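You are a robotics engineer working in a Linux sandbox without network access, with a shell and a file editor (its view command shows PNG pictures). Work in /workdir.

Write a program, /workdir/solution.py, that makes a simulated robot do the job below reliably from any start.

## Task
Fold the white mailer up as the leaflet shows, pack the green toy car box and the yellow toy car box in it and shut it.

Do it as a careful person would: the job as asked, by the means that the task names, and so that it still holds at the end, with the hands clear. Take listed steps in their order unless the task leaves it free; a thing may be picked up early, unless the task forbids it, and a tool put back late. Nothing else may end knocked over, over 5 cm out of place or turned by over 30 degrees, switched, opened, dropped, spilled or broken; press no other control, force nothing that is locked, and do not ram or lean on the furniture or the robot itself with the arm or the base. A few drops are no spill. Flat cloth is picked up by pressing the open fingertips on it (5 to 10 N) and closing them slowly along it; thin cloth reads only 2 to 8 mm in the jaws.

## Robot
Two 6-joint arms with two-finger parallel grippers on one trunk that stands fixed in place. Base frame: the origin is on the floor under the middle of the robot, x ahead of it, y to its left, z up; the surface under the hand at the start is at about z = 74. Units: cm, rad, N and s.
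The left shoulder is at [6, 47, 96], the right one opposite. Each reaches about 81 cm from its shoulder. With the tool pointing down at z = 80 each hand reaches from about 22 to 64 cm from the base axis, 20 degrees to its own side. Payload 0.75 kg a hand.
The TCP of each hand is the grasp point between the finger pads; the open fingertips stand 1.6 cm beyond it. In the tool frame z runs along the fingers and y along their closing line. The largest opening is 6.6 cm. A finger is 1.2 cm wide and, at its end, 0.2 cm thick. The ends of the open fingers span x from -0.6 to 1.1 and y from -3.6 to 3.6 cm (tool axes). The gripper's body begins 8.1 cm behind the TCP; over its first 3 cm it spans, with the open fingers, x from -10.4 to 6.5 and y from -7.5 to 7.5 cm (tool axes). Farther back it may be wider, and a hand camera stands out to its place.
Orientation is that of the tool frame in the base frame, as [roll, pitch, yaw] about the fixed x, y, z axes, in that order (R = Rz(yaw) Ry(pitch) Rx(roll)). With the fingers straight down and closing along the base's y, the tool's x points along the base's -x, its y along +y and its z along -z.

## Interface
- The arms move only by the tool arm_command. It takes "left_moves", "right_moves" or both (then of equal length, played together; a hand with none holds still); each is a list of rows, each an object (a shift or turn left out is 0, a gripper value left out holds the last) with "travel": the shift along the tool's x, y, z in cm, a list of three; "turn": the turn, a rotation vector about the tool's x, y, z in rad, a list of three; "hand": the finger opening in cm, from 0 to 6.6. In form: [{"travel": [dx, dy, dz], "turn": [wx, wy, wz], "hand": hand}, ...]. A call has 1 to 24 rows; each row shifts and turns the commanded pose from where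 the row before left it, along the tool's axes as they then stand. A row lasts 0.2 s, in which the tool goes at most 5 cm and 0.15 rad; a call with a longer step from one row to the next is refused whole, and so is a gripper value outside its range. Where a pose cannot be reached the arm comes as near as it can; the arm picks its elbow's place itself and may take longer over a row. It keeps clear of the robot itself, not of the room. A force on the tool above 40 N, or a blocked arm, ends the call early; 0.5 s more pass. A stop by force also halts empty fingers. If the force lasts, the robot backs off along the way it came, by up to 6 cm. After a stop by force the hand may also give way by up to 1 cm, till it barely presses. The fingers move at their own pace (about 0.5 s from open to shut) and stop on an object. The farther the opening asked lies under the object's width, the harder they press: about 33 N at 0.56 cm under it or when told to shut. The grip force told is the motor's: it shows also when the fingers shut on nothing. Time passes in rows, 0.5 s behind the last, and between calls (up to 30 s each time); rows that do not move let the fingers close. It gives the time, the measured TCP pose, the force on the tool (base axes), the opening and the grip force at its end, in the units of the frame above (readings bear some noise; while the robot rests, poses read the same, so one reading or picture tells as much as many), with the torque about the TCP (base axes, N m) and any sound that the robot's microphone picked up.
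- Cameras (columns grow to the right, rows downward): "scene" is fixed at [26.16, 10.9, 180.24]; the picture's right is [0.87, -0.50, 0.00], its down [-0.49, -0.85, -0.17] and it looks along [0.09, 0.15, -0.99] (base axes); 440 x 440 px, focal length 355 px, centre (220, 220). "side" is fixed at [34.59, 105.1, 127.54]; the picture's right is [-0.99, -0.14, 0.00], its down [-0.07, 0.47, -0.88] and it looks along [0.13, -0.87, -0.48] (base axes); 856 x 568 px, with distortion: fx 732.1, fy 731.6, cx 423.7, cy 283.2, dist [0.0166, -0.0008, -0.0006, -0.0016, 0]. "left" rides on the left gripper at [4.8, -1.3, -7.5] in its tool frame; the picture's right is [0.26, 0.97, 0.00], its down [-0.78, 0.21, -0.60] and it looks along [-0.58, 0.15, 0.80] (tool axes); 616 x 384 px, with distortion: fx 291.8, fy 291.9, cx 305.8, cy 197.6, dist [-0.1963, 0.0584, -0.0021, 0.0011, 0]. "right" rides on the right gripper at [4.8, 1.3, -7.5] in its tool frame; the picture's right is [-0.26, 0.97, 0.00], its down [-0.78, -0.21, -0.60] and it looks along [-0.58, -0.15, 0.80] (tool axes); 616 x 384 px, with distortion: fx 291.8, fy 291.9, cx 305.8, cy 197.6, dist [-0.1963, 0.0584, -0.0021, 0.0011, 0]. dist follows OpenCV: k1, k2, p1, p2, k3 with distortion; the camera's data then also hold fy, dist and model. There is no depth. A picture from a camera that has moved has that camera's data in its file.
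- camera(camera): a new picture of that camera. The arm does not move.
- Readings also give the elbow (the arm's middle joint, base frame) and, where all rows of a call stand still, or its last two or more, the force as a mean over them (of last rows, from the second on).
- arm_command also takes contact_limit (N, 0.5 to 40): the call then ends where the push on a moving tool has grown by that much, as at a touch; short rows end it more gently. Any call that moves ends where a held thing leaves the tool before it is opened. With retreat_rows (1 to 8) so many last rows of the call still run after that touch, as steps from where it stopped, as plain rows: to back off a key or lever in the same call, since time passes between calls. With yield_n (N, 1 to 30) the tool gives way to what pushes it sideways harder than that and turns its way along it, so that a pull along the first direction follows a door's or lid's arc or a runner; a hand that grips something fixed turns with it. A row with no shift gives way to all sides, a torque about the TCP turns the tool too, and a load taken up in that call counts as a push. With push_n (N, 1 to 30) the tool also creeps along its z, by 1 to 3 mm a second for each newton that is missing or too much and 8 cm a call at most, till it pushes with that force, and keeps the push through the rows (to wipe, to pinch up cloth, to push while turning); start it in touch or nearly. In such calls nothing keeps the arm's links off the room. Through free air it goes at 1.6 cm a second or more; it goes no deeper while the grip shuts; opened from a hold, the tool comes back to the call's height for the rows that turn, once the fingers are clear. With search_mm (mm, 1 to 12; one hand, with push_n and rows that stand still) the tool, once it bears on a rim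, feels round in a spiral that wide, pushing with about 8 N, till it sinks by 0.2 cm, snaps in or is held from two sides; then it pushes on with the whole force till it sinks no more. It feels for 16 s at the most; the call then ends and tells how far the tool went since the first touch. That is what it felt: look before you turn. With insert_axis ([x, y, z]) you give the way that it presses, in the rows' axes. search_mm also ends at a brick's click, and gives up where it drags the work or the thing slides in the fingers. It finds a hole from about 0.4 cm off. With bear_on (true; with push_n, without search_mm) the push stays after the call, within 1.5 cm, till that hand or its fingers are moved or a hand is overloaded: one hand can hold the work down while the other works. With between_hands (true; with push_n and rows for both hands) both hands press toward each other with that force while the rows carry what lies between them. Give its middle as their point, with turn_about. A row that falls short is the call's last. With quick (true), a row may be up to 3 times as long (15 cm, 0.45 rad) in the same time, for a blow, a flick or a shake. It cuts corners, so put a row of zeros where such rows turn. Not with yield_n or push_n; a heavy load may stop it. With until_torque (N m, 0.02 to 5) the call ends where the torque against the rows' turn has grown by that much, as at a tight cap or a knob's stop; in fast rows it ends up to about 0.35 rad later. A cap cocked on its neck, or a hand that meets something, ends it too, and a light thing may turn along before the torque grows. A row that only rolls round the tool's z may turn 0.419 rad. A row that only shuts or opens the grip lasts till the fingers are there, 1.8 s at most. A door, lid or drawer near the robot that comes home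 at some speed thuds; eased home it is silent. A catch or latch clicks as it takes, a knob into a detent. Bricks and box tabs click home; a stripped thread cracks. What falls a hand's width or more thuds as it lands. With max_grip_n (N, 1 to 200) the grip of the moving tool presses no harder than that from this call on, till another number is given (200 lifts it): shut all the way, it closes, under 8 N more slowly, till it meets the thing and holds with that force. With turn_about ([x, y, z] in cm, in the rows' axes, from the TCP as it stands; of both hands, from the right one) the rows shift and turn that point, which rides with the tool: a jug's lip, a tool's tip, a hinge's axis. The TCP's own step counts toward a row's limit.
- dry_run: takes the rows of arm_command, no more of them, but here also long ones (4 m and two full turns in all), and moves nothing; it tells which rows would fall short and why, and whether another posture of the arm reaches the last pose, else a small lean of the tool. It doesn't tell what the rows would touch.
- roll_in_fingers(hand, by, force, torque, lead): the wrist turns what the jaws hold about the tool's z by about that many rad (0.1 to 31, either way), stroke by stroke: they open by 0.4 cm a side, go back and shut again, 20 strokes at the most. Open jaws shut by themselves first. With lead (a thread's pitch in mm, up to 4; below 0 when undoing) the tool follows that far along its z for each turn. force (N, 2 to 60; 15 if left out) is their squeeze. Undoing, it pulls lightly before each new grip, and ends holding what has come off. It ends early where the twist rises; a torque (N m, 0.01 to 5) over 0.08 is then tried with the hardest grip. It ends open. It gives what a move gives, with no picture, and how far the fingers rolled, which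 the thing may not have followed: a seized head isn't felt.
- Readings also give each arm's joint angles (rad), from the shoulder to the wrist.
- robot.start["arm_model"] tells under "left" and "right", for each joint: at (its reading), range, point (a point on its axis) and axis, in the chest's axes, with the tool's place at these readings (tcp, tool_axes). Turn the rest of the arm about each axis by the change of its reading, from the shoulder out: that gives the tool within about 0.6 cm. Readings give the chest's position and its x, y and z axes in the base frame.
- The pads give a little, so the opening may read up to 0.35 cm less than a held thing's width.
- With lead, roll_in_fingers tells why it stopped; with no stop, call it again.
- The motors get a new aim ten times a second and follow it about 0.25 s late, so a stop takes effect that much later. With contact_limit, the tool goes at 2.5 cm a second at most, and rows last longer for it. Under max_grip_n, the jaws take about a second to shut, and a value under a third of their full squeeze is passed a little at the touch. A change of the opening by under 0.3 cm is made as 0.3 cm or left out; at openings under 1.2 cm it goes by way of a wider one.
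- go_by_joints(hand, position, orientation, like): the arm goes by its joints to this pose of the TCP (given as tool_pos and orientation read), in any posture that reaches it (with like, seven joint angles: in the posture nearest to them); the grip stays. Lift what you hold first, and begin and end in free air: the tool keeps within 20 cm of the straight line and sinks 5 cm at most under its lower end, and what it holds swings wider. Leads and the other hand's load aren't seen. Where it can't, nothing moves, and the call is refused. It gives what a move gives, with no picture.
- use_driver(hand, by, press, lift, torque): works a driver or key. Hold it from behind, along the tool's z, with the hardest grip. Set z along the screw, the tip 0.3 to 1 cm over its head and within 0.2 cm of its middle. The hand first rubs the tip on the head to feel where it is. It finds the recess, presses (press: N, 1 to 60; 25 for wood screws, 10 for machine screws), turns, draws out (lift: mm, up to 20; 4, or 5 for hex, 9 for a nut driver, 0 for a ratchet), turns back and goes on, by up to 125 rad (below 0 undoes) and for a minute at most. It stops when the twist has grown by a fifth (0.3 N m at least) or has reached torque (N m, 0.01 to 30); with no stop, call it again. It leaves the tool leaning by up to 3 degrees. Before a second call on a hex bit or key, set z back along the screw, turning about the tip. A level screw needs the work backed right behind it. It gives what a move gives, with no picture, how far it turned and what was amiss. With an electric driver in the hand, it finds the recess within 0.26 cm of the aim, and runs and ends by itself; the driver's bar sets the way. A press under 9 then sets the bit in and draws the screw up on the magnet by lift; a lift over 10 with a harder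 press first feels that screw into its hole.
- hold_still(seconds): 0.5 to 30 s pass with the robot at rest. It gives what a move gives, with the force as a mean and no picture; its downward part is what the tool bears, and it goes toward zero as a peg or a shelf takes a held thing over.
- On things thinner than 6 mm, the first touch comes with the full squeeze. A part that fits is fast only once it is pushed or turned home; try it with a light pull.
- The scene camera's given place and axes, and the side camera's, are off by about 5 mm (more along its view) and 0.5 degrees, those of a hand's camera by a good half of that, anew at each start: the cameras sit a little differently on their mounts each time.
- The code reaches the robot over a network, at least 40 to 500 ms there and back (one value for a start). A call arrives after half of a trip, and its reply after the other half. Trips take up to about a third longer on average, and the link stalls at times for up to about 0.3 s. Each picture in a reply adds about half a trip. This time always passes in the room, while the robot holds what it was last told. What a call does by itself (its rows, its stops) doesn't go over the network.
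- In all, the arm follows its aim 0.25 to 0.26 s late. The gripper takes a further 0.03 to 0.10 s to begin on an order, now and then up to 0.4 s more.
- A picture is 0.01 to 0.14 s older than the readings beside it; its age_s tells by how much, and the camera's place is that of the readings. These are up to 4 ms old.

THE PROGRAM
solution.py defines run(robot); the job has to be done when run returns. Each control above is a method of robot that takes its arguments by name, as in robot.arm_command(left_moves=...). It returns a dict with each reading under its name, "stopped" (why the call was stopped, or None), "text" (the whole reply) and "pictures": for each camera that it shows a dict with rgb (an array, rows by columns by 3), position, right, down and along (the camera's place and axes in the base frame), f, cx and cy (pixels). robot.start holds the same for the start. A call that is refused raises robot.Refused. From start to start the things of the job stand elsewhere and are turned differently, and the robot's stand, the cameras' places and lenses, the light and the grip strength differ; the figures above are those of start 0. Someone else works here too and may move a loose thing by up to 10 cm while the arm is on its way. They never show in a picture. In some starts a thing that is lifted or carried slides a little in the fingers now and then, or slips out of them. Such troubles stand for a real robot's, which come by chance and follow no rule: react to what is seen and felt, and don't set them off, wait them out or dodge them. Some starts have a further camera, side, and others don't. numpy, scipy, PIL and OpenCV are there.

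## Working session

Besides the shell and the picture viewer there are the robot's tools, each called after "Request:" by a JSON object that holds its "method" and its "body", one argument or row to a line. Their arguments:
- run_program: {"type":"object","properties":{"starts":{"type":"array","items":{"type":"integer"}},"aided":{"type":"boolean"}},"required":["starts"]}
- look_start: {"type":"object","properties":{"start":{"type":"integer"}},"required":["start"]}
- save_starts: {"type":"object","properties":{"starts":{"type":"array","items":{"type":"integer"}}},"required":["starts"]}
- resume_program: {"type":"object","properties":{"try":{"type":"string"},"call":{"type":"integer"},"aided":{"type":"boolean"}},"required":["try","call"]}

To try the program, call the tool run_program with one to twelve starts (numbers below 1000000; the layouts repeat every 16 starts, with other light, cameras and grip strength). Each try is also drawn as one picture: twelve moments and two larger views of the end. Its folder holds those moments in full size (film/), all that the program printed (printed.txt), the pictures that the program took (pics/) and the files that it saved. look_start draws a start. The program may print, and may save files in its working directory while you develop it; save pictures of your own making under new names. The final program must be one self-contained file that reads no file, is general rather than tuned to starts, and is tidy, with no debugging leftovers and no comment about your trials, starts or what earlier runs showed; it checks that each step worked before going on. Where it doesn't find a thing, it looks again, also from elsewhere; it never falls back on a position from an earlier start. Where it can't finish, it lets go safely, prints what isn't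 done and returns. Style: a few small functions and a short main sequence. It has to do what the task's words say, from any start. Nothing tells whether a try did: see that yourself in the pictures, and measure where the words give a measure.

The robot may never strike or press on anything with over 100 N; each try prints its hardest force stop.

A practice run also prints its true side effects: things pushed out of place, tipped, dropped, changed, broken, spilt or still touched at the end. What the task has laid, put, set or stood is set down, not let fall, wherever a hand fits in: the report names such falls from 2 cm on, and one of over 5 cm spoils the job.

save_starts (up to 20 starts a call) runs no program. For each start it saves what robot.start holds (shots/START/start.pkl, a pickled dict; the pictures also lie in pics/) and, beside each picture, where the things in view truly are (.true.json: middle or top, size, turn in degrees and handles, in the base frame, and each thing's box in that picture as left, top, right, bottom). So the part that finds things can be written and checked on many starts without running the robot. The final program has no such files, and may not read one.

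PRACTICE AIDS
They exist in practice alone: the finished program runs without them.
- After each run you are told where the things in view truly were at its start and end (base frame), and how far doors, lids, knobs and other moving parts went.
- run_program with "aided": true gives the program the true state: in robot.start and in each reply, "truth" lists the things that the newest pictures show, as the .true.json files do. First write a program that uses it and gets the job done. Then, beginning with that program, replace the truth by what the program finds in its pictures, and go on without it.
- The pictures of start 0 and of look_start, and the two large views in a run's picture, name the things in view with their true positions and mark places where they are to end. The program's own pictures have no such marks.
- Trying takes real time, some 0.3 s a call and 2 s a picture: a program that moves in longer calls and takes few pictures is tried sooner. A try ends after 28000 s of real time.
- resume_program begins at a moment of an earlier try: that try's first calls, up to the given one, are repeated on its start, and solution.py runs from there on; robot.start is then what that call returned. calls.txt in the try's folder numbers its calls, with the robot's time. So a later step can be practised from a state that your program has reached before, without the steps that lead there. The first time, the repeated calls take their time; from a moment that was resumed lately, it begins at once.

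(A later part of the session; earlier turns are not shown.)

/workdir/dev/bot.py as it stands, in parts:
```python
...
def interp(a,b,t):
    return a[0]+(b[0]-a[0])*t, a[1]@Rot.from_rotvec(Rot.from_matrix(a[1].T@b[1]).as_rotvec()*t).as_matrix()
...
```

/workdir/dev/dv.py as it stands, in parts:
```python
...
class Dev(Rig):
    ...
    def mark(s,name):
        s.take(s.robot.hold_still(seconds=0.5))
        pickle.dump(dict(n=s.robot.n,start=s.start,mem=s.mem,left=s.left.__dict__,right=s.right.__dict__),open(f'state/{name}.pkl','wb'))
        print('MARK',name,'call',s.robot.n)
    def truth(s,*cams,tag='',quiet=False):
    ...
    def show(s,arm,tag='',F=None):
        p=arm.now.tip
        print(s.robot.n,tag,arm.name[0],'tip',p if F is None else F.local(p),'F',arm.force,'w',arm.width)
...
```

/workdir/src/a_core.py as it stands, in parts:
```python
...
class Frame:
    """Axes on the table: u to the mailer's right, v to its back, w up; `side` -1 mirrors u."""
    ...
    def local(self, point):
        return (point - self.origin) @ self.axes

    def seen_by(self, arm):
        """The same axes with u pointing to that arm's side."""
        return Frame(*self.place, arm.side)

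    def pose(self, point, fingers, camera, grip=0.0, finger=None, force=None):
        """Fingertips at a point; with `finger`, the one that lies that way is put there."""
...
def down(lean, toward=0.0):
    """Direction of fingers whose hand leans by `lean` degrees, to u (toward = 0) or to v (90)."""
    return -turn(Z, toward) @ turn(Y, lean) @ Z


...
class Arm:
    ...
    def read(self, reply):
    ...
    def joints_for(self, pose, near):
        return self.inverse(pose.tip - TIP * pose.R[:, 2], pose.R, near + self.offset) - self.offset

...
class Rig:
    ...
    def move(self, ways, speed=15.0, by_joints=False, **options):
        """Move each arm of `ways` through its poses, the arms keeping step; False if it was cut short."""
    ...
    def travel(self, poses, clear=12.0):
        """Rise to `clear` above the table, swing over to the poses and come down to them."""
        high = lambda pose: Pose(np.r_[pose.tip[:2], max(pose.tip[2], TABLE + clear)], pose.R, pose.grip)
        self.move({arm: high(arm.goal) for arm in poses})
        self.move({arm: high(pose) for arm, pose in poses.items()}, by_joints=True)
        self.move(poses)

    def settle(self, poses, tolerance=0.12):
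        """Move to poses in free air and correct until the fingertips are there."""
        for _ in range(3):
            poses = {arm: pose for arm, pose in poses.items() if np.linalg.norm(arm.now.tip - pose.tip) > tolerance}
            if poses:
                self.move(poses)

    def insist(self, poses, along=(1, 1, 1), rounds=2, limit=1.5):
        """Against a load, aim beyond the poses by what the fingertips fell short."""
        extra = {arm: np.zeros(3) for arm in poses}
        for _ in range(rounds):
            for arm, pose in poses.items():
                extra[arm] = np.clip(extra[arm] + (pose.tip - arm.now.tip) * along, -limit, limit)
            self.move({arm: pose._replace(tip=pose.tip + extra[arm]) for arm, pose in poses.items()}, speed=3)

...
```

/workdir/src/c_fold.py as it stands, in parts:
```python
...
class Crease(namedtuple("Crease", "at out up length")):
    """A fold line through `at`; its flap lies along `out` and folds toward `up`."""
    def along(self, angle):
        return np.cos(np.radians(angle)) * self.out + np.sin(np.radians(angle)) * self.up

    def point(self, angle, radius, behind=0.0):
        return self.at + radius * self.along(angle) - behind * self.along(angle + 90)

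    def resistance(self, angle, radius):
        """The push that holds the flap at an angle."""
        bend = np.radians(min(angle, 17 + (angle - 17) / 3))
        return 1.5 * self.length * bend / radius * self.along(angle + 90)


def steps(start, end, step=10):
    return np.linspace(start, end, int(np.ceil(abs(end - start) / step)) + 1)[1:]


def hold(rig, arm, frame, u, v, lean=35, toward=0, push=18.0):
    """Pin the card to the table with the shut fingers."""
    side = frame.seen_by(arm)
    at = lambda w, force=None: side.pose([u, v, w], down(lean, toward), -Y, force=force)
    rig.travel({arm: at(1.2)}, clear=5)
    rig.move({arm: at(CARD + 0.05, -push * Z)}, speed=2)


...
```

```bash
cd /workdir; ls; ls src dev; cat src/a_core.py
```

```text
dev
pics
runs
shots
solution.py
src
start0
view
dev:
__pycache__
bot.py
cal.py
cal2.py
dv.py
flat.py
geom0.py
kin.py
lib.py
mock.py
mont.py
outline.py
startposes.npy
stiff.py
stiff2.py

src:
a_core.py
c_fold.py
"""Fold the white mailer, pack the two toy car boxes in it and shut it."""
from collections import namedtuple

import cv2
import numpy as np
from scipy.ndimage import gaussian_filter, map_coordinates
from scipy.optimize import least_squares
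from scipy.spatial.transform import Rotation

TABLE = 74.0
X, Y, Z = np.eye(3)


class Failure(Exception):
    """A step that could not be done."""


# ---------------------------------------------------------------- geometry

def unit(v):
    return np.asarray(v, float) / np.linalg.norm(v)


def turn(axis, degrees):
    return cv2.Rodrigues(np.asarray(axis, float) * np.radians(degrees))[0]


def rotvec(R):
    return Rotation.from_matrix(R).as_rotvec()


def spin(vector):
    return cv2.Rodrigues(np.asarray(vector, float))[0]


def aim(fingers, camera):
    """Tool axes with the fingers along one direction and the hand's camera toward another."""
    z = unit(fingers)
    y = unit(np.cross(z, camera))
    return np.column_stack([np.cross(y, z), y, z])


class Frame:
    """Axes on the table: u to the mailer's right, v to its back, w up; `side` -1 mirrors u."""

    def __init__(self, x, y, yaw, side=1):
        self.place, self.side = np.array([x, y, yaw], float), side
        self.origin = np.array([x, y, TABLE])
        self.axes = turn(Z, yaw) @ np.diag([side, 1.0, 1.0])

    def __call__(self, point):
        return self.origin + np.asarray(point, float) @ self.axes.T

    def local(self, point):
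        return (point - self.origin) @ self.axes

    def seen_by(self, arm):
        """The same axes with u pointing to that arm's side."""
        return Frame(*self.place, arm.side)

    def pose(self, point, fingers, camera, grip=0.0, finger=None, force=None):
        """Fingertips at a point; with `finger`, the one that lies that way is put there."""
        R = aim(self.axes @ fingers, self.axes @ camera)
        tip = self(point)
        if finger is not None:
            tip = tip - R[:, 1] * np.sign(R[:, 1] @ self.axes @ finger) * grip / 2
        return Pose(tip, R, grip, None if force is None else self.axes @ force)


def down(lean, toward=0.0):
    """Direction of fingers whose hand leans by `lean` degrees, to u (toward = 0) or to v (90)."""
    return -turn(Z, toward) @ turn(Y, lean) @ Z


# ---------------------------------------------------------------- arms

SHOULDER = np.array([6.0, -47.0, 96.0])
JOINT_AXES = [Z, Y, Y, Z, Y, Z]
LINKS = np.array([[0, 0, 0], [5.955, 0, 30], [0, 0, 30], [0, 0, 0], [0, 0, 0], [0, 0, 19.97]])
JOINT_LOW = np.array([-3.054, -1.815, 0.035, -3.054, -1.833, -3.054])
JOINT_HIGH = np.array([3.054, 1.222, 3.107, 3.054, 2.199, 3.054])
STIFFNESS = np.array([85, 300, 250, 30, 66, 20.0])      # N m / rad
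SAG = np.radians([0, 2.35, 1.4, 3, 5, 0])               # per unit of gravity load
FRICTION = np.radians([0.22, 0, 0.3, 0.13, 0.15, 0.25])
LOAD_FRICTION = np.radians([0, 1.3, 1.0, 0, 0, 0])
TIP = 1.6                                               # fingertips beyond the TCP
OPEN = 6.6

Pose = namedtuple("Pose", "tip R grip force", defaults=(None, None))


def chain(q):
    """TCP pose of the right arm, with the place and axis of each joint."""
    p, R, places, axes = SHOULDER, np.eye(3), [], []
    for angle, axis, link in zip(q, JOINT_AXES, LINKS):
        places.append(p)
        axes.append(R @ axis)
        R = R @ spin(axis * angle)
        p = p + R @ link
    return p, R, np.array(places), np.array(axes)


def solve_chain(p, R, near):
    """Joint angles of the right arm for a TCP pose, in the posture nearest to `near`."""
    wrist = p - R @ LINKS[5] - SHOULDER
    upper, fore, kink = np.linalg.norm(LINKS[1]), LINKS[2, 2], np.arctan2(LINKS[1, 0], LINKS[1, 2])
    bend = np.arccos(np.clip((wrist @ wrist - upper ** 2 - fore ** 2) / (2 * upper * fore), -1, 1))
    waist = np.arctan2(wrist[1], wrist[0])
    lift = np.arctan2(np.hypot(*wrist[:2]), wrist[2]) - np.arctan2(fore * np.sin(bend), upper + fore * np.cos(bend))
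    W = (spin(Z * waist) @ spin(Y * (lift + bend))).T @ R
    roll, pitch, twist = np.arctan2(W[1, 2], W[0, 2]), np.arccos(np.clip(W[2, 2], -1, 1)), np.arctan2(W[2, 1], -W[2, 0])
    options = [np.array([waist, lift - kink, bend + kink, roll + k * np.pi, pitch * (1 - 2 * k), twist + k * np.pi])
               for k in (0, 1)]
    options = [near + (q - near + np.pi) % (2 * np.pi) - np.pi for q in options]
    return min(options, key=lambda q: np.abs(q - near).sum())


class Arm:
    """One arm: where its fingertips truly are, and what to command to bring them somewhere.

    The left arm is the mirror image of the right one. `offset` holds the errors of the joint
    readings; sag, friction and the wanted push are fed forward through the joints' stiffness.
    """

    def __init__(self, name, reply):
        self.name = name
        self.side = 1 if name == "right" else -1
        self.mirror = np.diag([1.0, self.side, 1.0])
        self.offset = np.zeros(6)
        self.mount = np.zeros(6)
        self.bias = np.zeros(6)
        self.slip = np.zeros(6)
        self.push = np.zeros(3)
        self.read(reply)
        self.resync()

    def forward(self, q):
        p, R = chain(q)[:2]
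        return self.mirror @ p, self.mirror @ R @ self.mirror

    def inverse(self, p, R, near):
        return solve_chain(self.mirror @ p, self.mirror @ R @ self.mirror, near)

    def read(self, reply):
        get = lambda key: np.array(reply[f"{self.name}_{key}"], float)
        self.read_pose = get("tool_pos"), Rotation.from_euler("xyz", get("orientation")).as_matrix()
        self.q = np.delete(get("joint angles"), 2)
        exact = self.inverse(*self.read_pose, self.q)
        if np.abs(exact - self.q).max() < 0.01:
            self.q = exact
        self.force, self.moment = get("contact_force"), get("moment")
        self.width = float(get("width"))

    def true_pose(self, q):
        p, R = self.forward(q + self.offset)
        return Pose(p + TIP * R[:, 2], R)

    @property
    def now(self):
        return self.true_pose(self.q)

    @property
    def goal(self):
        return self.true_pose(self.aimed)

    def joints_for(self, pose, near):
        return self.inverse(pose.tip - TIP * pose.R[:, 2], pose.R, near + self.offset) - self.offset

    def lead(self, q, slip, push):
        """How far the command has to run ahead of the joints."""
        p, R, places, axes = chain(q)
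        lever = lambda point: np.cross(axes, point - places)
        joint = np.arange(6)
        load = -(0.5 * (joint < 2) * lever(places[2])[:, 2] + (joint < 3) * lever(places[3])[:, 2]
                 + np.cross(axes, R @ [-1, 0, 9])[:, 2]) / 100
        torque = lever(p + TIP * R[:, 2]) @ (self.mirror @ push) / 100
        return -SAG * load + slip * (FRICTION + LOAD_FRICTION * np.abs(load)) + torque / STIFFNESS

    def resync(self):
        """Estimate the commanded pose from the readings, as needed after a stopped call."""
        p, R, places, axes = chain(self.q)
        torque = np.cross(axes, p - places) @ (self.mirror @ self.force) / 100
        torque += axes @ (self.side * self.mirror @ self.moment)
        self.aimed, self.slip, self.bias, self.push = self.q, np.zeros(6), np.zeros(6), np.zeros(3)
        self.command = self.q + self.lead(self.q, self.slip, self.push) - torque / STIFFNESS

    def learn(self):
        """In free air, take up what is left between aim and reading."""
        if not self.push.any():
            rest = self.command - self.q - self.lead(self.q, self.slip, self.push)
            self.bias, self.aimed = np.clip(rest, -0.015, 0.015), self.q

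    def row(self, q, grip, push):
        """The next row of arm_command, which brings the joints to q."""
        self.slip = np.clip(self.slip + (q - self.aimed) / 0.0015, -1, 1)
        p0, R0 = self.forward(self.command)
        self.aimed, self.push = q, push
        self.command = q + self.bias + self.lead(q, self.slip, push)
        p1, R1 = self.forward(self.command)
        row = {"travel": (R0.T @ (p1 - p0)).tolist(), "turn": rotvec(R0.T @ R1).tolist()}
        return row if grip is None else dict(row, hand=float(grip))


def within_reach(q, margin=0.05):
    return bool((q > JOINT_LOW + margin).all() and (q < JOINT_HIGH - margin).all() and q[2] > 0.4)


class Rig:
    """Both arms of the robot, moved by way points of their true fingertips."""

    def __init__(self, robot):
        self.robot = robot
        self.left, self.right = Arm("left", robot.start), Arm("right", robot.start)
        self.arms = self.left, self.right
        self.cameras = [name for name in ("scene", "side") if name in robot.start["pictures"]]
        self.heard = ""

    def move(self, ways, speed=15.0, by_joints=False, **options):
        """Move each arm of `ways` through its poses, the arms keeping step; False if it was cut short."""
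        ways = {arm: [way] if isinstance(way, Pose) else list(way) for arm, way in ways.items()}
        tracks = {arm: [(arm.aimed, None, arm.push)] for arm in ways}
        for k in range(max(map(len, ways.values()))):
            legs = {arm: (arm.true_pose(tracks[arm][-1][0]), way[min(k, len(way) - 1)]) for arm, way in ways.items()}
            count = max(self.rows_needed(arm, tracks[arm][-1][0], *leg, speed, by_joints) for arm, leg in legs.items())
            for arm, (a, b) in legs.items():
                tracks[arm] += self.leg(arm, tracks[arm][-1], a, b, count, by_joints)
        return self.play({arm: track[1:] for arm, track in tracks.items()}, options)

    @staticmethod
    def rows_needed(arm, q, a, b, speed, by_joints):
        rows = max(np.linalg.norm(b.tip - a.tip) / min(0.2 * speed, 3.0), np.linalg.norm(rotvec(a.R.T @ b.R)) / 0.1)
        if by_joints:
            rows = max(rows, np.abs(arm.joints_for(b, q) - q) @ [17, 17, 14, 9, 9, 9] * 0.7)
        return max(1, int(np.ceil(rows - 1e-6)))

    @staticmethod
    def leg(arm, last, a, b, count, by_joints):
        q0, _, push0 = last
        push1 = np.zeros(3) if b.force is None else np.asarray(b.force, float)
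        q, swing, track = q0, rotvec(a.R.T @ b.R), []
        for t in np.arange(1, count + 1) / count:
            if by_joints:
                q = q0 + t * (arm.joints_for(b, q0) - q0)
            else:
                q = arm.joints_for(Pose(a.tip + t * (b.tip - a.tip), a.R @ spin(t * swing)), q)
            if not within_reach(q):
                raise Failure(f"the {arm.name} arm cannot reach {b.tip.round()} {q.round(2)}")
            track.append((q, b.grip, push0 + t * (push1 - push0)))
        return track

    def play(self, tracks, options):
        for start in range(0, len(next(iter(tracks.values()))), 24):
            moves = {f"{arm.name}_moves": [arm.row(*step) for step in track[start:start + 24]]
                     for arm, track in tracks.items()}
            reply = self.take(self.robot.arm_command(**moves, **options))
            if reply["stopped"] or "out of reach" in reply["text"]:
                for arm in tracks:
                    arm.resync()
                return False
        for arm in tracks:
            arm.learn()
        return True

    def take(self, reply):
        for arm in self.arms:
            arm.read(reply)
        self.reply = reply
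        return reply

    def travel(self, poses, clear=12.0):
        """Rise to `clear` above the table, swing over to the poses and come down to them."""
        high = lambda pose: Pose(np.r_[pose.tip[:2], max(pose.tip[2], TABLE + clear)], pose.R, pose.grip)
        self.move({arm: high(arm.goal) for arm in poses})
        self.move({arm: high(pose) for arm, pose in poses.items()}, by_joints=True)
        self.move(poses)

    def settle(self, poses, tolerance=0.12):
        """Move to poses in free air and correct until the fingertips are there."""
        for _ in range(3):
            poses = {arm: pose for arm, pose in poses.items() if np.linalg.norm(arm.now.tip - pose.tip) > tolerance}
            if poses:
                self.move(poses)

    def insist(self, poses, along=(1, 1, 1), rounds=2, limit=1.5):
        """Against a load, aim beyond the poses by what the fingertips fell short."""
        extra = {arm: np.zeros(3) for arm in poses}
        for _ in range(rounds):
            for arm, pose in poses.items():
                extra[arm] = np.clip(extra[arm] + (pose.tip - arm.now.tip) * along, -limit, limit)
            self.move({arm: pose._replace(tip=pose.tip + extra[arm]) for arm, pose in poses.items()}, speed=3)

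    def grip(self, arm, width, **options):
        self.take(self.robot.arm_command(**{f"{arm.name}_moves": [{"hand": width}]}, **options))

    def look(self, camera):
        return self.robot.camera(camera=camera)["pictures"][camera]
```

```bash
cd /workdir; cat src/c_fold.py; cat dev/dv.py; cat dev/mock.py; cat solution.py; cat dev/mont.py
```

```text
# ---------------------------------------------------------------- folding

CARD = 0.28


class Crease(namedtuple("Crease", "at out up length")):
    """A fold line through `at`; its flap lies along `out` and folds toward `up`."""

    def along(self, angle):
        return np.cos(np.radians(angle)) * self.out + np.sin(np.radians(angle)) * self.up

    def point(self, angle, radius, behind=0.0):
        return self.at + radius * self.along(angle) - behind * self.along(angle + 90)

    def resistance(self, angle, radius):
        """The push that holds the flap at an angle."""
        bend = np.radians(min(angle, 17 + (angle - 17) / 3))
        return 1.5 * self.length * bend / radius * self.along(angle + 90)


def steps(start, end, step=10):
    return np.linspace(start, end, int(np.ceil(abs(end - start) / step)) + 1)[1:]


def hold(rig, arm, frame, u, v, lean=35, toward=0, push=18.0):
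    """Pin the card to the table with the shut fingers."""
    side = frame.seen_by(arm)
    at = lambda w, force=None: side.pose([u, v, w], down(lean, toward), -Y, force=force)
    rig.travel({arm: at(1.2)}, clear=5)
    rig.move({arm: at(CARD + 0.05, -push * Z)}, speed=2)


def let_go(rig, arm, rise=4.0):
    """Ease a pressing finger off the card."""
    now = arm.now
    rig.move({arm: [Pose(now.tip + 0.3 * Z, now.R), Pose(now.tip + rise * Z, now.R)]}, speed=5)


def pry_up(rig, arm, side, crease, width, angle, camera=-Y, preload=9.0, fingers=None):
    """Set one open finger on the table against a flap's free edge and carry the edge up by friction."""
    fingers = -np.cos(0.26) * Z - np.sin(0.26) * crease.out if fingers is None else fingers
    at = lambda point, force=None: side.pose(point, fingers, camera, OPEN, crease.out, force)
    foot = crease.at * [1, 1, 0] + width * crease.out
    rig.move({arm: at(foot + 0.5 * crease.out + 3 * Z)})
    rig.settle({arm: at(foot + 0.45 * crease.out + 0.8 * Z)})
    rig.move({arm: at(foot + 0.4 * crease.out, -3 * Z)}, speed=2)
    rig.move({arm: at(foot - 0.1 * crease.out - 0.05 * Z, -preload * crease.out)}, speed=2)
    rig.move({arm: [at(crease.point(a, width - 0.1, 0.1), -preload * crease.along(a)) for a in steps(0, angle)]}, speed=5)
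    rig.move({arm: [at(crease.point(angle, width + 1.5)), at(crease.point(angle - 20, width + 3))]}, speed=8)
"""dev helpers on top of src/*.py"""
import sys,os,re,pickle,glob
for _f in sorted(glob.glob('/workdir/src/[a-y]_*.py')): exec(compile(open(_f).read(),_f,'exec'))
np.set_printoptions(precision=2,suppress=True,linewidth=200)
DOWN=np.diag([-1.,1,-1])
class Counter:
    def __init__(s,robot): s.r=robot; s.n=0; s.start=robot.start; s.Refused=robot.Refused
    def __getattr__(s,k):
        f=getattr(s.r,k)
        def g(**kw):
            r=f(**kw); s.n+=1
            if 'truth' in r and r.get('pictures'): s.truth=r['truth']
            with open('log.pkl','ab') as o: pickle.dump(dict(n=s.n,kind=k,kw=kw,r=r),o)
            t=r.get('text','')
            extra=[l[:110] for l in t.split('\n') if l and not re.match(r'(t:|left_|right_|chest|stops so|left joints|right joints)',l)] if k!='camera' else []
            if extra: print(s.n,'>>',extra)
            return r
        return g
class Dev(Rig):
    def __init__(s,robot,resume=None):
        c=Counter(robot); s.mem={}
        if resume:
            st=pickle.load(open(glob.glob(f'/workdir/runs/{resume[0]}*')[0]+f'/state/{resume[1]}.pkl','rb'))
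            c.n=st['n']; c.start=st['start']; Rig.__init__(s,c); s.mem=st['mem']
            for a in s.arms: a.__dict__.update(st[a.name])
        else: Rig.__init__(s,c)
        s.start={k:v for k,v in c.start.items()}
        os.makedirs('state',exist_ok=True)
    def mark(s,name):
        s.take(s.robot.hold_still(seconds=0.5))
        pickle.dump(dict(n=s.robot.n,start=s.start,mem=s.mem,left=s.left.__dict__,right=s.right.__dict__),open(f'state/{name}.pkl','wb'))
        print('MARK',name,'call',s.robot.n)
    def truth(s,*cams,tag='',quiet=False):
        T={}
        for c in cams or ('scene',):
            s.look(c); T.update({t['name'].replace('white mailer ',''):t for t in s.robot.truth})
        m=T.get('white mailer',{})
        if 'centre' in m:
            yaw=m['yaw']
            for k in('front wall','back wall','left outer wall','right outer wall'):
                if k in T: a=np.degrees(np.arctan2(T[k]['axis'][1],T[k]['axis'][0])); yaw=(m['yaw']*2+(a-m['yaw']+45)%90-45)/2; break
            s.mem['F']=Frame(*m['centre'][:2],yaw)
        if not quiet: print(s.robot.n,tag,'T',m.get('centre'),m.get('yaw'),m.get('tilt') or '',' '.join(''.join(w[0] for w in k.split())+':%.0f'%t['now'] for k,t in sorted(T.items()) if 'now' in t and abs(t['now'])>0.5))
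        return T
    def show(s,arm,tag='',F=None):
        p=arm.now.tip
        print(s.robot.n,tag,arm.name[0],'tip',p if F is None else F.local(p),'F',arm.force,'w',arm.width)
def readlog(run):
    L=[]
    with open(sorted(glob.glob(f'/workdir/runs/{run}*'))[-1]+'/log.pkl','rb') as f:
        while True:
            try: L.append(pickle.load(f))
            except EOFError: return L
MOCK=[0]
"""Offline check of a solution.py: reach, joint limits, table, platform and hand-hand clearance."""
import sys,os,pickle,itertools; sys.path.insert(0,'/workdir/dev')
from dv import *
import dv
def box(x,y,z): return np.array(list(itertools.product(x,y,z)),float)
def parts(h,w):
    g=w/2; P=[]
    for s in(1,-1):
        P.append(np.vstack([box((-.55,.6),(s*g,s*(g+.2)),(1.6,)),box((-2.9,2.9),(s*(g+.4),s*(g+2.7)),(-4.7,)),box((-2,2),(s*(g+.6),s*(g+2.7)),(-7.7,))]))
    P.append(np.vstack([box((-1.8,1.8),(-7.5,7.5),(-7.7,-10.4)),box((-3.2,3.2),(-1.5,1.5),(-10.4,))]))
    s=-1 if h=='left' else 1
    P.append(np.vstack([box((4.2,6.5),(s*.2,s*2.5),(-7.2,-9.6)),box((2,),(0,),(-9,))]))
    P.append(np.vstack([box((-10.4,-6),(-2.3,2.3),(-9.5,-14)),box((-2,),(-1,1),(-13,))]))
    P.append(box((-2.6,2.6),(-2.8,2.8),(-10.4,-22.5)))
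    return P
def dist(A,B):
    v=A.mean(0)-B.mean(0)
    if v@v>900: return 9.
    for i in range(60):
        s=A[np.argmin(A@v)]-B[np.argmax(B@v)]; d=v-s
        if d@d<1e-9 or v@v<1e-4 or v@d<1e-3*(v@v): break
        v=v-d*min(1,v@d/(d@d))
    return np.linalg.norm(v)
def plat(P):
    return min(dist(P,box((-5,16.9),(y-10,y+10),(70,83))) for y in [P[:,1].mean()])
class Refused(Exception): pass
class Mock:
    Refused=Refused
    def __init__(s,start,state=None):
        s.start=start; s.arm={h:Arm(h,start) for h in('left','right')}; s.n=0
        if state:
            for h,a in s.arm.items(): a.__dict__.update(state[h])
            s.n=state['n']
        s.c={h:a.command.copy() for h,a in s.arm.items()}; s.q={h:a.q.copy() for h,a in s.arm.items()}; s.w={h:a.width for h,a in s.arm.items()}; s.rig=None; s.rows=0
    def world(s,h):
        a=s.arm[h]; q=s.q[h]+(getattr(s.rig,h).offset if s.rig else 0)
        p,R=a.forward(q); P=[x@R.T+p for x in parts(h,s.w[h])]
        pl=chain(q)[2]@a.mirror; e,w=pl[2],pl[3]; d=(e-w)/30; cube=box((-2.2,2.2),(-2.2,2.2),(-2.2,2.2))
        P.append(np.vstack([cube+w+d*2,cube*1.2+w+d*10,cube*.8+e]))
        return P
    def reply(s,stopped=None):
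        r=dict(stopped=stopped,text='',pictures={})
        for h,a in s.arm.items():
            p,R=a.forward(s.q[h])
            r.update({h+'_tool_pos':list(p),h+'_orientation':list(Rotation.from_matrix(R).as_euler('xyz')),h+'_width':s.w[h],h+'_contact_force':[0,0,0],h+'_moment':[0,0,0],h+'_joint angles':np.insert(s.q[h],2,0)})
        return r
    def arm_command(s,left_moves=None,right_moves=None,**kw):
        M={h:m for h,m in(('left',left_moves),('right',right_moves)) if m}; worst={}; s.n+=1
        def note(k,v):
            if k not in worst or v<worst[k]: worst[k]=v
        for i in range(len(next(iter(M.values())))):
            s.rows+=1
            for h,m in M.items():
                a=s.arm[h]; p,R=a.forward(s.c[h]); row=dict(travel=[0,0,0],turn=[0,0,0])|m[i]
                note(h[0]+' step',min(5-np.linalg.norm(row['travel']),(.15-np.linalg.norm(row['turn']))*10))
                q=a.inverse(p+R@row['travel'],R@spin(row['turn']),s.c[h]); s.w[h]=row.get('hand',s.w[h])
                m_=np.minimum(q-JOINT_LOW,JOINT_HIGH-q); note(h[0]+' joint%d'%m_.argmin(),m_.min()*10-0.3); note(h[0]+' sing',abs(q[4])*10-1.5); note(h[0]+' jump',0.5-np.abs(q-s.c[h]).max())
                s.c[h]=q; sag=a.lead(q,0*q,np.zeros(3)); f=a.lead(q,1+0*q,np.zeros(3))-sag
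                s.q[h]=np.clip(s.q[h],q-sag-f,q-sag+f)
            W={h:s.world(h) for h in s.c}
            for h in M:
                note(h[0]+' table',min(x[:,2].min() for x in W[h][2:])-74.3-0.7)
                note(h[0]+' plat',min(plat(x) for x in W[h])-1.5)
            note('hands',min(dist(a,b) for a in W['left'] for b in W['right'])-1.0)
        bad={k:round(float(v),1) for k,v in worst.items() if v<0}
        if bad: print(s.n,'** MOCK',bad)
        return s.reply()
    def hold_still(s,**kw): s.n+=1; return s.reply()
    def camera(s,camera): s.n+=1; return dict(stopped=None,truth=[],pictures={camera:s.start['pictures'].get(camera)})
if __name__=='__main__':
    src=open('/workdir/solution.py').read(); m=re.search(r"Dev\(robot,\('(\w+)','(\w+)'\)",src)
    if m:
        st=pickle.load(open(glob.glob(f'/workdir/runs/{m[1]}*')[0]+f'/state/{m[2]}.pkl','rb')); M=Mock(st['start'],st)
    else: M=Mock(pickle.load(open(f'/workdir/shots/{sys.argv[1] if len(sys.argv)>1 else 14}/start.pkl','rb')))
    os.makedirs('/tmp/mock',exist_ok=True); os.chdir('/tmp/mock'); open('log.pkl','w').close()
    i0=dv.Dev.__init__
    def init(s,*a,**k): i0(s,*a,**k); M.rig=s
    dv.Dev.__init__=init; dv.Dev.show=lambda *a,**k:None; dv.Dev.truth=lambda s,*c,**k:([s.look(x) for x in c or('scene',)],{})[1]; dv.MOCK[0]=1
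    ns={}; exec(src,ns); ns['run'](M); print('mock done',M.n,'calls',M.rows,'rows')
import sys; sys.path.insert(0,'/workdir/dev')
from dv import *
def run(robot):
    b=Dev(robot,('018','ready')); L,R=b.arms
    F=b.mem['F']=Frame(36.3,5.0,-91.6); S=F.seen_by(R)
    hold(b,L,F,1,0,35,-20,20)
    ear=Crease(np.array([8.49,7.8,.14]),X,Z,5.6)
    b.travel({R:S.pose([14,7.8,4],down(15),-Y,OPEN,X)},clear=6)
    pry_up(b,R,S,ear,4.91,60,preload=8); b.truth('right')
    wall=Crease(np.array([8.49,5.4,.14]),Y,Z,17)
    def G(th,ep,g,back=0,f=None):
        d=wall.along(th); e=Crease(wall.point(th,3),X,wall.along(th+90),5.6); s=np.radians(th/2)
        z=-(e.along(ep)*np.cos(s)+d*np.sin(s))
        return S.pose(e.point(ep,3.2)-back*z,z,-d,g,force=f)
    b.move({R:[G(0,55,5.5,3),G(0,55,5.5)]},speed=6); b.grip(R,0,max_grip_n=8); b.show(R,'grip',F); b.truth('right')
    for th in (45,90):
        b.move({R:[G(a,55,0,0,wall.resistance(a,5)) for a in steps(th-45,th)]},speed=6); b.show(R,'',F); b.truth('right','side')
    b.mark('wall90')
    b.move({R:[G(90,a,0,0,wall.resistance(90,5)) for a in steps(55,-30)]},speed=6); b.show(R,'',F); b.truth('right','side')
    b.move({R:[G(90,a,0,0,wall.resistance(90,5)) for a in steps(-30,10)]},speed=6)
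    b.grip(R,3); b.move({R:G(90,10,3,5)},speed=6); b.truth('right','side')
import sys,glob,cv2,numpy as np
# usage: mont.py run cam[,cam] cols [x0 y0 x1 y1 scale] [from:to]
run=sorted(glob.glob(f'/workdir/runs/{sys.argv[1]}*'))[-1] if sys.argv[1]!='last' else sorted(glob.glob('/workdir/runs/*'))[-1]
cams=sys.argv[2].split(','); cols=int(sys.argv[3]); a=sys.argv[4:]
sl=slice(None)
if a and ':' in a[-1]: sl=slice(*[int(x) if x else None for x in a.pop().split(':')])
fs=[f for f in sorted(glob.glob(run+'/pics/*.png'),key=lambda f:int(f.split('/')[-1].split('_')[0])) if f[:-4].split('_')[-1] in cams and '/000_' not in f][sl]
ims=[]
for f in fs:
    im=cv2.imread(f)
    if f[:-4].split('_')[-1] in('left','right'): im=im[::-1,::-1]
    if len(a)>=4: im=im[int(a[1]):int(a[3]),int(a[0]):int(a[2])]
    s=float(a[-1]) if len(a) in(1,5) else 1
    im=cv2.resize(im,None,fx=s,fy=s,interpolation=cv2.INTER_CUBIC if s>1 else cv2.INTER_AREA)
    cv2.putText(im,f.split('/')[-1][:-4],(3,14),0,0.5,(0,255,255),1); ims.append(im)
H=max(i.shape[0] for i in ims);W=max(i.shape[1] for i in ims)
out=np.zeros((H*((len(ims)+cols-1)//cols),W*min(cols,len(ims)),3),np.uint8)
for k,i in enumerate(ims): out[k//cols*H:k//cols*H+i.shape[0],k%cols*W:k%cols*W+i.shape[1]]=i
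cv2.imwrite('/workdir/view/a.png',out); print(run,len(ims),out.shape)
```

View /workdir/start0/pics/000_side.png

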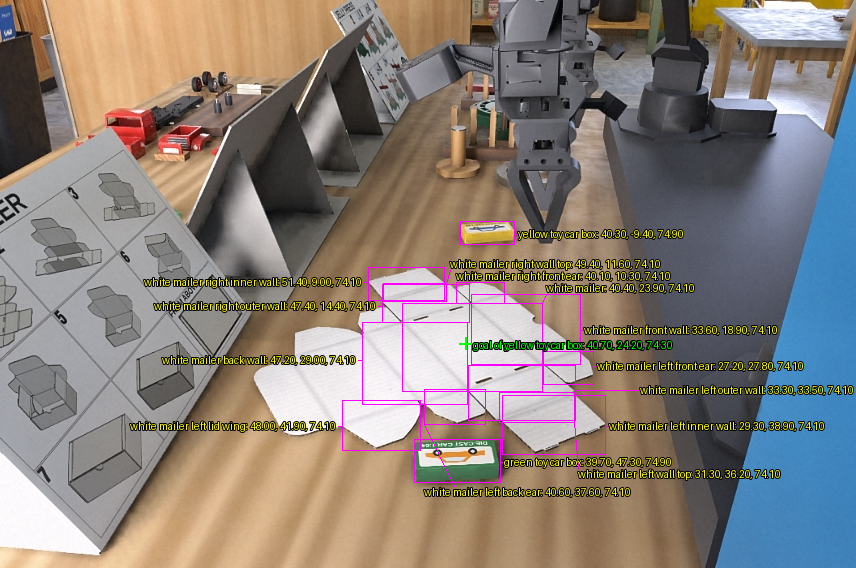

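```bash
cd /workdir; ls view pics | head -50; ls runs; cat shots/14/pics/000_scene.true.json | head -c 3000
```

```text
pics:

view:
a.png
scenes0.png
scenes1.png
scenes2.png
scenes3.png
002_start0
003_start0
004_start0
005_start0
006_start0
007_start0
008_start0
009_start0
010_start14
011_start14
012_start14
013_start14
014_start14
015_start14
016_start14
017_start14
018_start14
{"time_s": 0.0, "things": [{"name": "white mailer", "centre": [32.3, 14.4, 74.1], "size": [17.6, 10.8, 0.3], "yaw": -96.0, "tilt": 0, "foot_top_z": [74.0, 74.3], "box": [189, 239, 273, 303]}, {"name": "green toy car box", "centre": [49.6, 42.4, 74.9], "size": [8.5, 4.0, 1.8], "yaw": -28.0, "tilt": 0, "foot_top_z": [74.0, 75.8], "box": [111, 165, 145, 202]}, {"name": "white mailer inside", "top": [32.7, 14.4, 74.3], "size": [13.2, 8.1], "yaw": -96.0}, {"name": "yellow toy car box", "centre": [38.9, -11.4, 74.9], "size": [8.5, 4.0, 1.8], "yaw": 20.0, "tilt": 0, "foot_top_z": [74.0, 75.8], "box": [333, 255, 355, 279]}, {"name": "white mailer right inner wall", "centre": [30.2, -4.1, 74.1], "handles": [[30.0, -6.3, 74.1]], "moves": "turns", "axis": [-0.99, 0.11, 0.0], "pivot": [30.5, -1.1, 74.1], "now": 0.0, "shut_open": [90.0, 0.0], "box": [290, 267, 324, 314]}, {"name": "white mailer right wall top", "centre": [30.6, -0.8, 74.1], "moves": "turns", "axis": [-0.99, 0.11, 0.0], "pivot": [30.6, -0.4, 74.1], "now": 0.0, "shut_open": [90.0, 0.0], "box": [288, 266, 300, 309]}, {"name": "white mailer right back ear", "centre": [39.3, 2.7, 74.1], "handles": [[38.7, 0.9, 74.1]], "moves": "turns", "axis": [-0.99, 0.11, 0.0], "pivot": [39.8, 5.0, 74.1], "now": 0.0, "shut_open": [90.0, 0.0], "box": [272, 235, 296, 262]}, {"name": "white mailer right outer wall", "centre": [31.0, 2.6, 74.1], "moves": "turns",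 "axis": [-0.99, 0.11, 0.0], "pivot": [31.3, 5.7, 74.1], "now": -0.0, "shut_open": [90.0, 0.0], "box": [262, 258, 298, 310]}, {"name": "white mailer right lid wing", "centre": [47.8, 2.7, 74.1], "handles": [[48.7, 0.4, 74.1]], "moves": "turns", "axis": [-0.99, 0.11, 0.0], "pivot": [47.9, 4.9, 74.1], "now": 0.0, "shut_open": [90.0, 0.0], "box": [275, 195, 303, 233]}, {"name": "white mailer right front ear", "centre": [22.8, 4.6, 74.1], "handles": [[23.0, 2.7, 74.1]], "moves": "turns", "axis": [-0.99, 0.11, 0.0], "pivot": [22.9, 6.9, 74.1], "now": -0.0, "shut_open": [90.0, 0.0], "box": [254, 303, 280, 329]}, {"name": "white mailer back wall", "centre": [40.7, 13.5, 74.1], "moves": "turns", "axis": [-0.11, -0.99, 0.0], "pivot": [37.6, 13.8, 74.1], "now": -0.0, "shut_open": [90.0, 0.0], "box": [203, 216, 278, 258]}, {"name": "white mailer lid", "centre": [48.9, 12.6, 74.1], "moves": "turns", "axis": [-0.11, -0.99, 0.0], "pivot": [43.7, 13.2, 74.1], "now": -0.0, "shut_open": [90.0, 0.0], "box": [213, 177, 285, 233]}, {"name": "white mailer front wall", "centre": [23.9, 15.4, 74.1], "moves": "turns", "axis": [0.11, 0.99, 0.0], "pivot": [26.9, 15.0, 74.1], "now": 0.0, "shut_open": [90.0, 0.0], "box": [183, 283, 260, 327]}, {"name": "white mailer left inner wall", "centre": [34.4, 32.9, 74.1], "handles": [[34.6, 35.1, 74.1]], "moves": "turns", "axis": [0.99, -0.11, 0.0], "pivot": [34.0, 29.9, 74.1], "now": 0.0, "shut_open": [90.0, 0.0], "box": [139, 228, 174, 274]}, {"name": "white mailer left wall top", "centre": [34.0, 29.6, 74.1], "moves": "turns", "axis": [0.99,
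```

```bash
cd /workdir
python3 - <<'E'
s=open('src/c_fold.py').read()
i=s.index('def pry_up')
s=s[:i]+'''def ramp(x, xs, ys):
    return float(np.interp(x, xs, ys))


def catch_edge(rig, arm, at, crease, width, preload):
    """Set one open finger on the table and draw it against a flap's free edge."""
    foot = crease.at * [1, 1, 0] + width * crease.out
    rig.travel({arm: at(foot + 0.5 * crease.out + 3 * Z)}, clear=8)
    rig.settle({arm: at(foot + 0.45 * crease.out + 0.8 * Z)})
    rig.move({arm: at(foot + 0.4 * crease.out, -3 * Z)}, speed=2)
    rig.move({arm: at(foot - 0.1 * crease.out - 0.05 * Z, -preload * crease.out)}, speed=2)


def lift_path(at, crease, width, start, end, preload=9.0, reach=1.5):
    """The finger carries the edge up by friction, slides down behind the flap and pushes it on."""
    path = []
    for angle in steps(start, end):
        radius = width - ramp(angle, [50, 80], [0.1, reach])
        force = ramp(angle, [45, 70], [0, 1]) * crease.resistance(angle, radius)
        force = force - ramp(angle, [45, 70], [preload, 0]) * crease.along(angle)
        path.append(at(crease.point(angle, radius, 0.14), force))
    return path
'''
open('src/c_fold.py','w').write(s)
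E
cat > solution.py <<'E'
import sys; sys.path.insert(0,'/workdir/dev')
from dv import *
def run(robot):
    b=Dev(robot,('018','ready')); L,R=b.arms
    F=b.mem['F']=Frame(36.3,5.0,-91.6); S=F.seen_by(R)
    hold(b,L,F,6,3,35,0,20)
    wall=Crease(np.array([4,-5.4,.14]),-Y,Z,17)
    at=lambda p,f=None: S.pose(p,down(15,-90),-X,OPEN,-Y,f)
    catch_edge(b,R,at,wall,6.01,9); b.show(R,'edge',F)
    b.move({R:lift_path(at,wall,6.01,0,90)},speed=5); b.show(R,'',F); b.truth('right')
    P=lift_path(at,wall,6.01,90,152)
    b.move({R:P},speed=6); b.show(R,'',F); b.insist({R:P[-1]}); b.show(R,'',F); print(F.local(P[-1].tip)); b.truth('right','side')
    b.move({R:lift_path(at,wall,6.01,152,100)+[at(wall.point(85,4.5,.14)),at(wall.point(85,9))]},speed=8); b.truth('right','side')
    b.mark('front')
E
python3 dev/mock.py | grep -i 'mock\|fail\|error'
```

```text
Traceback (most recent call last):
  File "/workdir/dev/mock.py", line 79, in <module>
    ns={}; exec(src,ns); ns['run'](M); print('mock done',M.n,'calls',M.rows,'rows')
                         ~~~~~~~~~^^^
  File "<string>", line 9, in run
  File "/workdir/src/c_fold.py", line 48, in catch_edge
    rig.travel({arm: at(foot + 0.5 * crease.out + 3 * Z)}, clear=8)
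    ~~~~~~~~~~^^^^^^^^^^^^^^^^^^^^^^^^^^^^^^^^^^^^^^^^^^^^^^^^^^^^^
  File "/workdir/src/a_core.py", line 274, in travel
    self.move({arm: high(pose) for arm, pose in poses.items()}, by_joints=True)
    ~~~~~~~~~^^^^^^^^^^^^^^^^^^^^^^^^^^^^^^^^^^^^^^^^^^^^^^^^^^^^^^^^^^^^^^^^^^
  File "/workdir/src/a_core.py", line 226, in move
    tracks[arm] += self.leg(arm, tracks[arm][-1], a, b, count, by_joints)
                   ~~~~~~~~^^^^^^^^^^^^^^^^^^^^^^^^^^^^^^^^^^^^^^^^^^^^^^
  File "/workdir/src/a_core.py", line 247, in leg
    raise Failure(f"the {arm.name} arm cannot reach {b.tip.round()} {q.round(2)}")
dv.Failure: the right arm cannot reach [27.  1. 82.] [ 1.25  0.68  1.33 -0.25  1.03  3.02]
```

```bash
cd /workdir; python3 - <<'E'
s=open('src/a_core.py').read()
s=s.replace("""            rows = max(rows, np.abs(arm.joints_for(b, q) - q) @ [17, 17, 14, 9, 9, 9] * 0.7)""","""            rows = max(rows, np.abs(arm.joints_for(b, POSTURE) - q) @ [17, 17, 14, 9, 9, 9] * 0.7)""")
s=s.replace("q = q0 + t * (arm.joints_for(b, q0) - q0)","q = q0 + t * (arm.joints_for(b, POSTURE) - q0)")
s=s.replace("STIFFNESS = np","POSTURE = np.array([0.8, 0.5, 1.2, 0, 1.5, 0])          # the wrist's usual branch\nSTIFFNESS = np")
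s=s.replace("    return min(options, key=lambda q: np.abs(q - near).sum())","    return min(options, key=lambda q: np.abs(q - near) @ [0, 0, 0, 1, 3, 0.3])")
open('src/a_core.py','w').write(s)
E
sed -i 's/down(15,-90),-X/down(15,-90),X/; s/hold(b,L,F,6,3/hold(b,L,F,7,3/; s/np.array(\[4,-5.4/np.array([5,-5.4/' solution.py
python3 dev/mock.py | grep -i 'mock\|fail\|error'
```

```text
32 ** MOCK {'r plat': -0.2}
33 ** MOCK {'r plat': -0.4}
mock done 45 calls 84 rows
```

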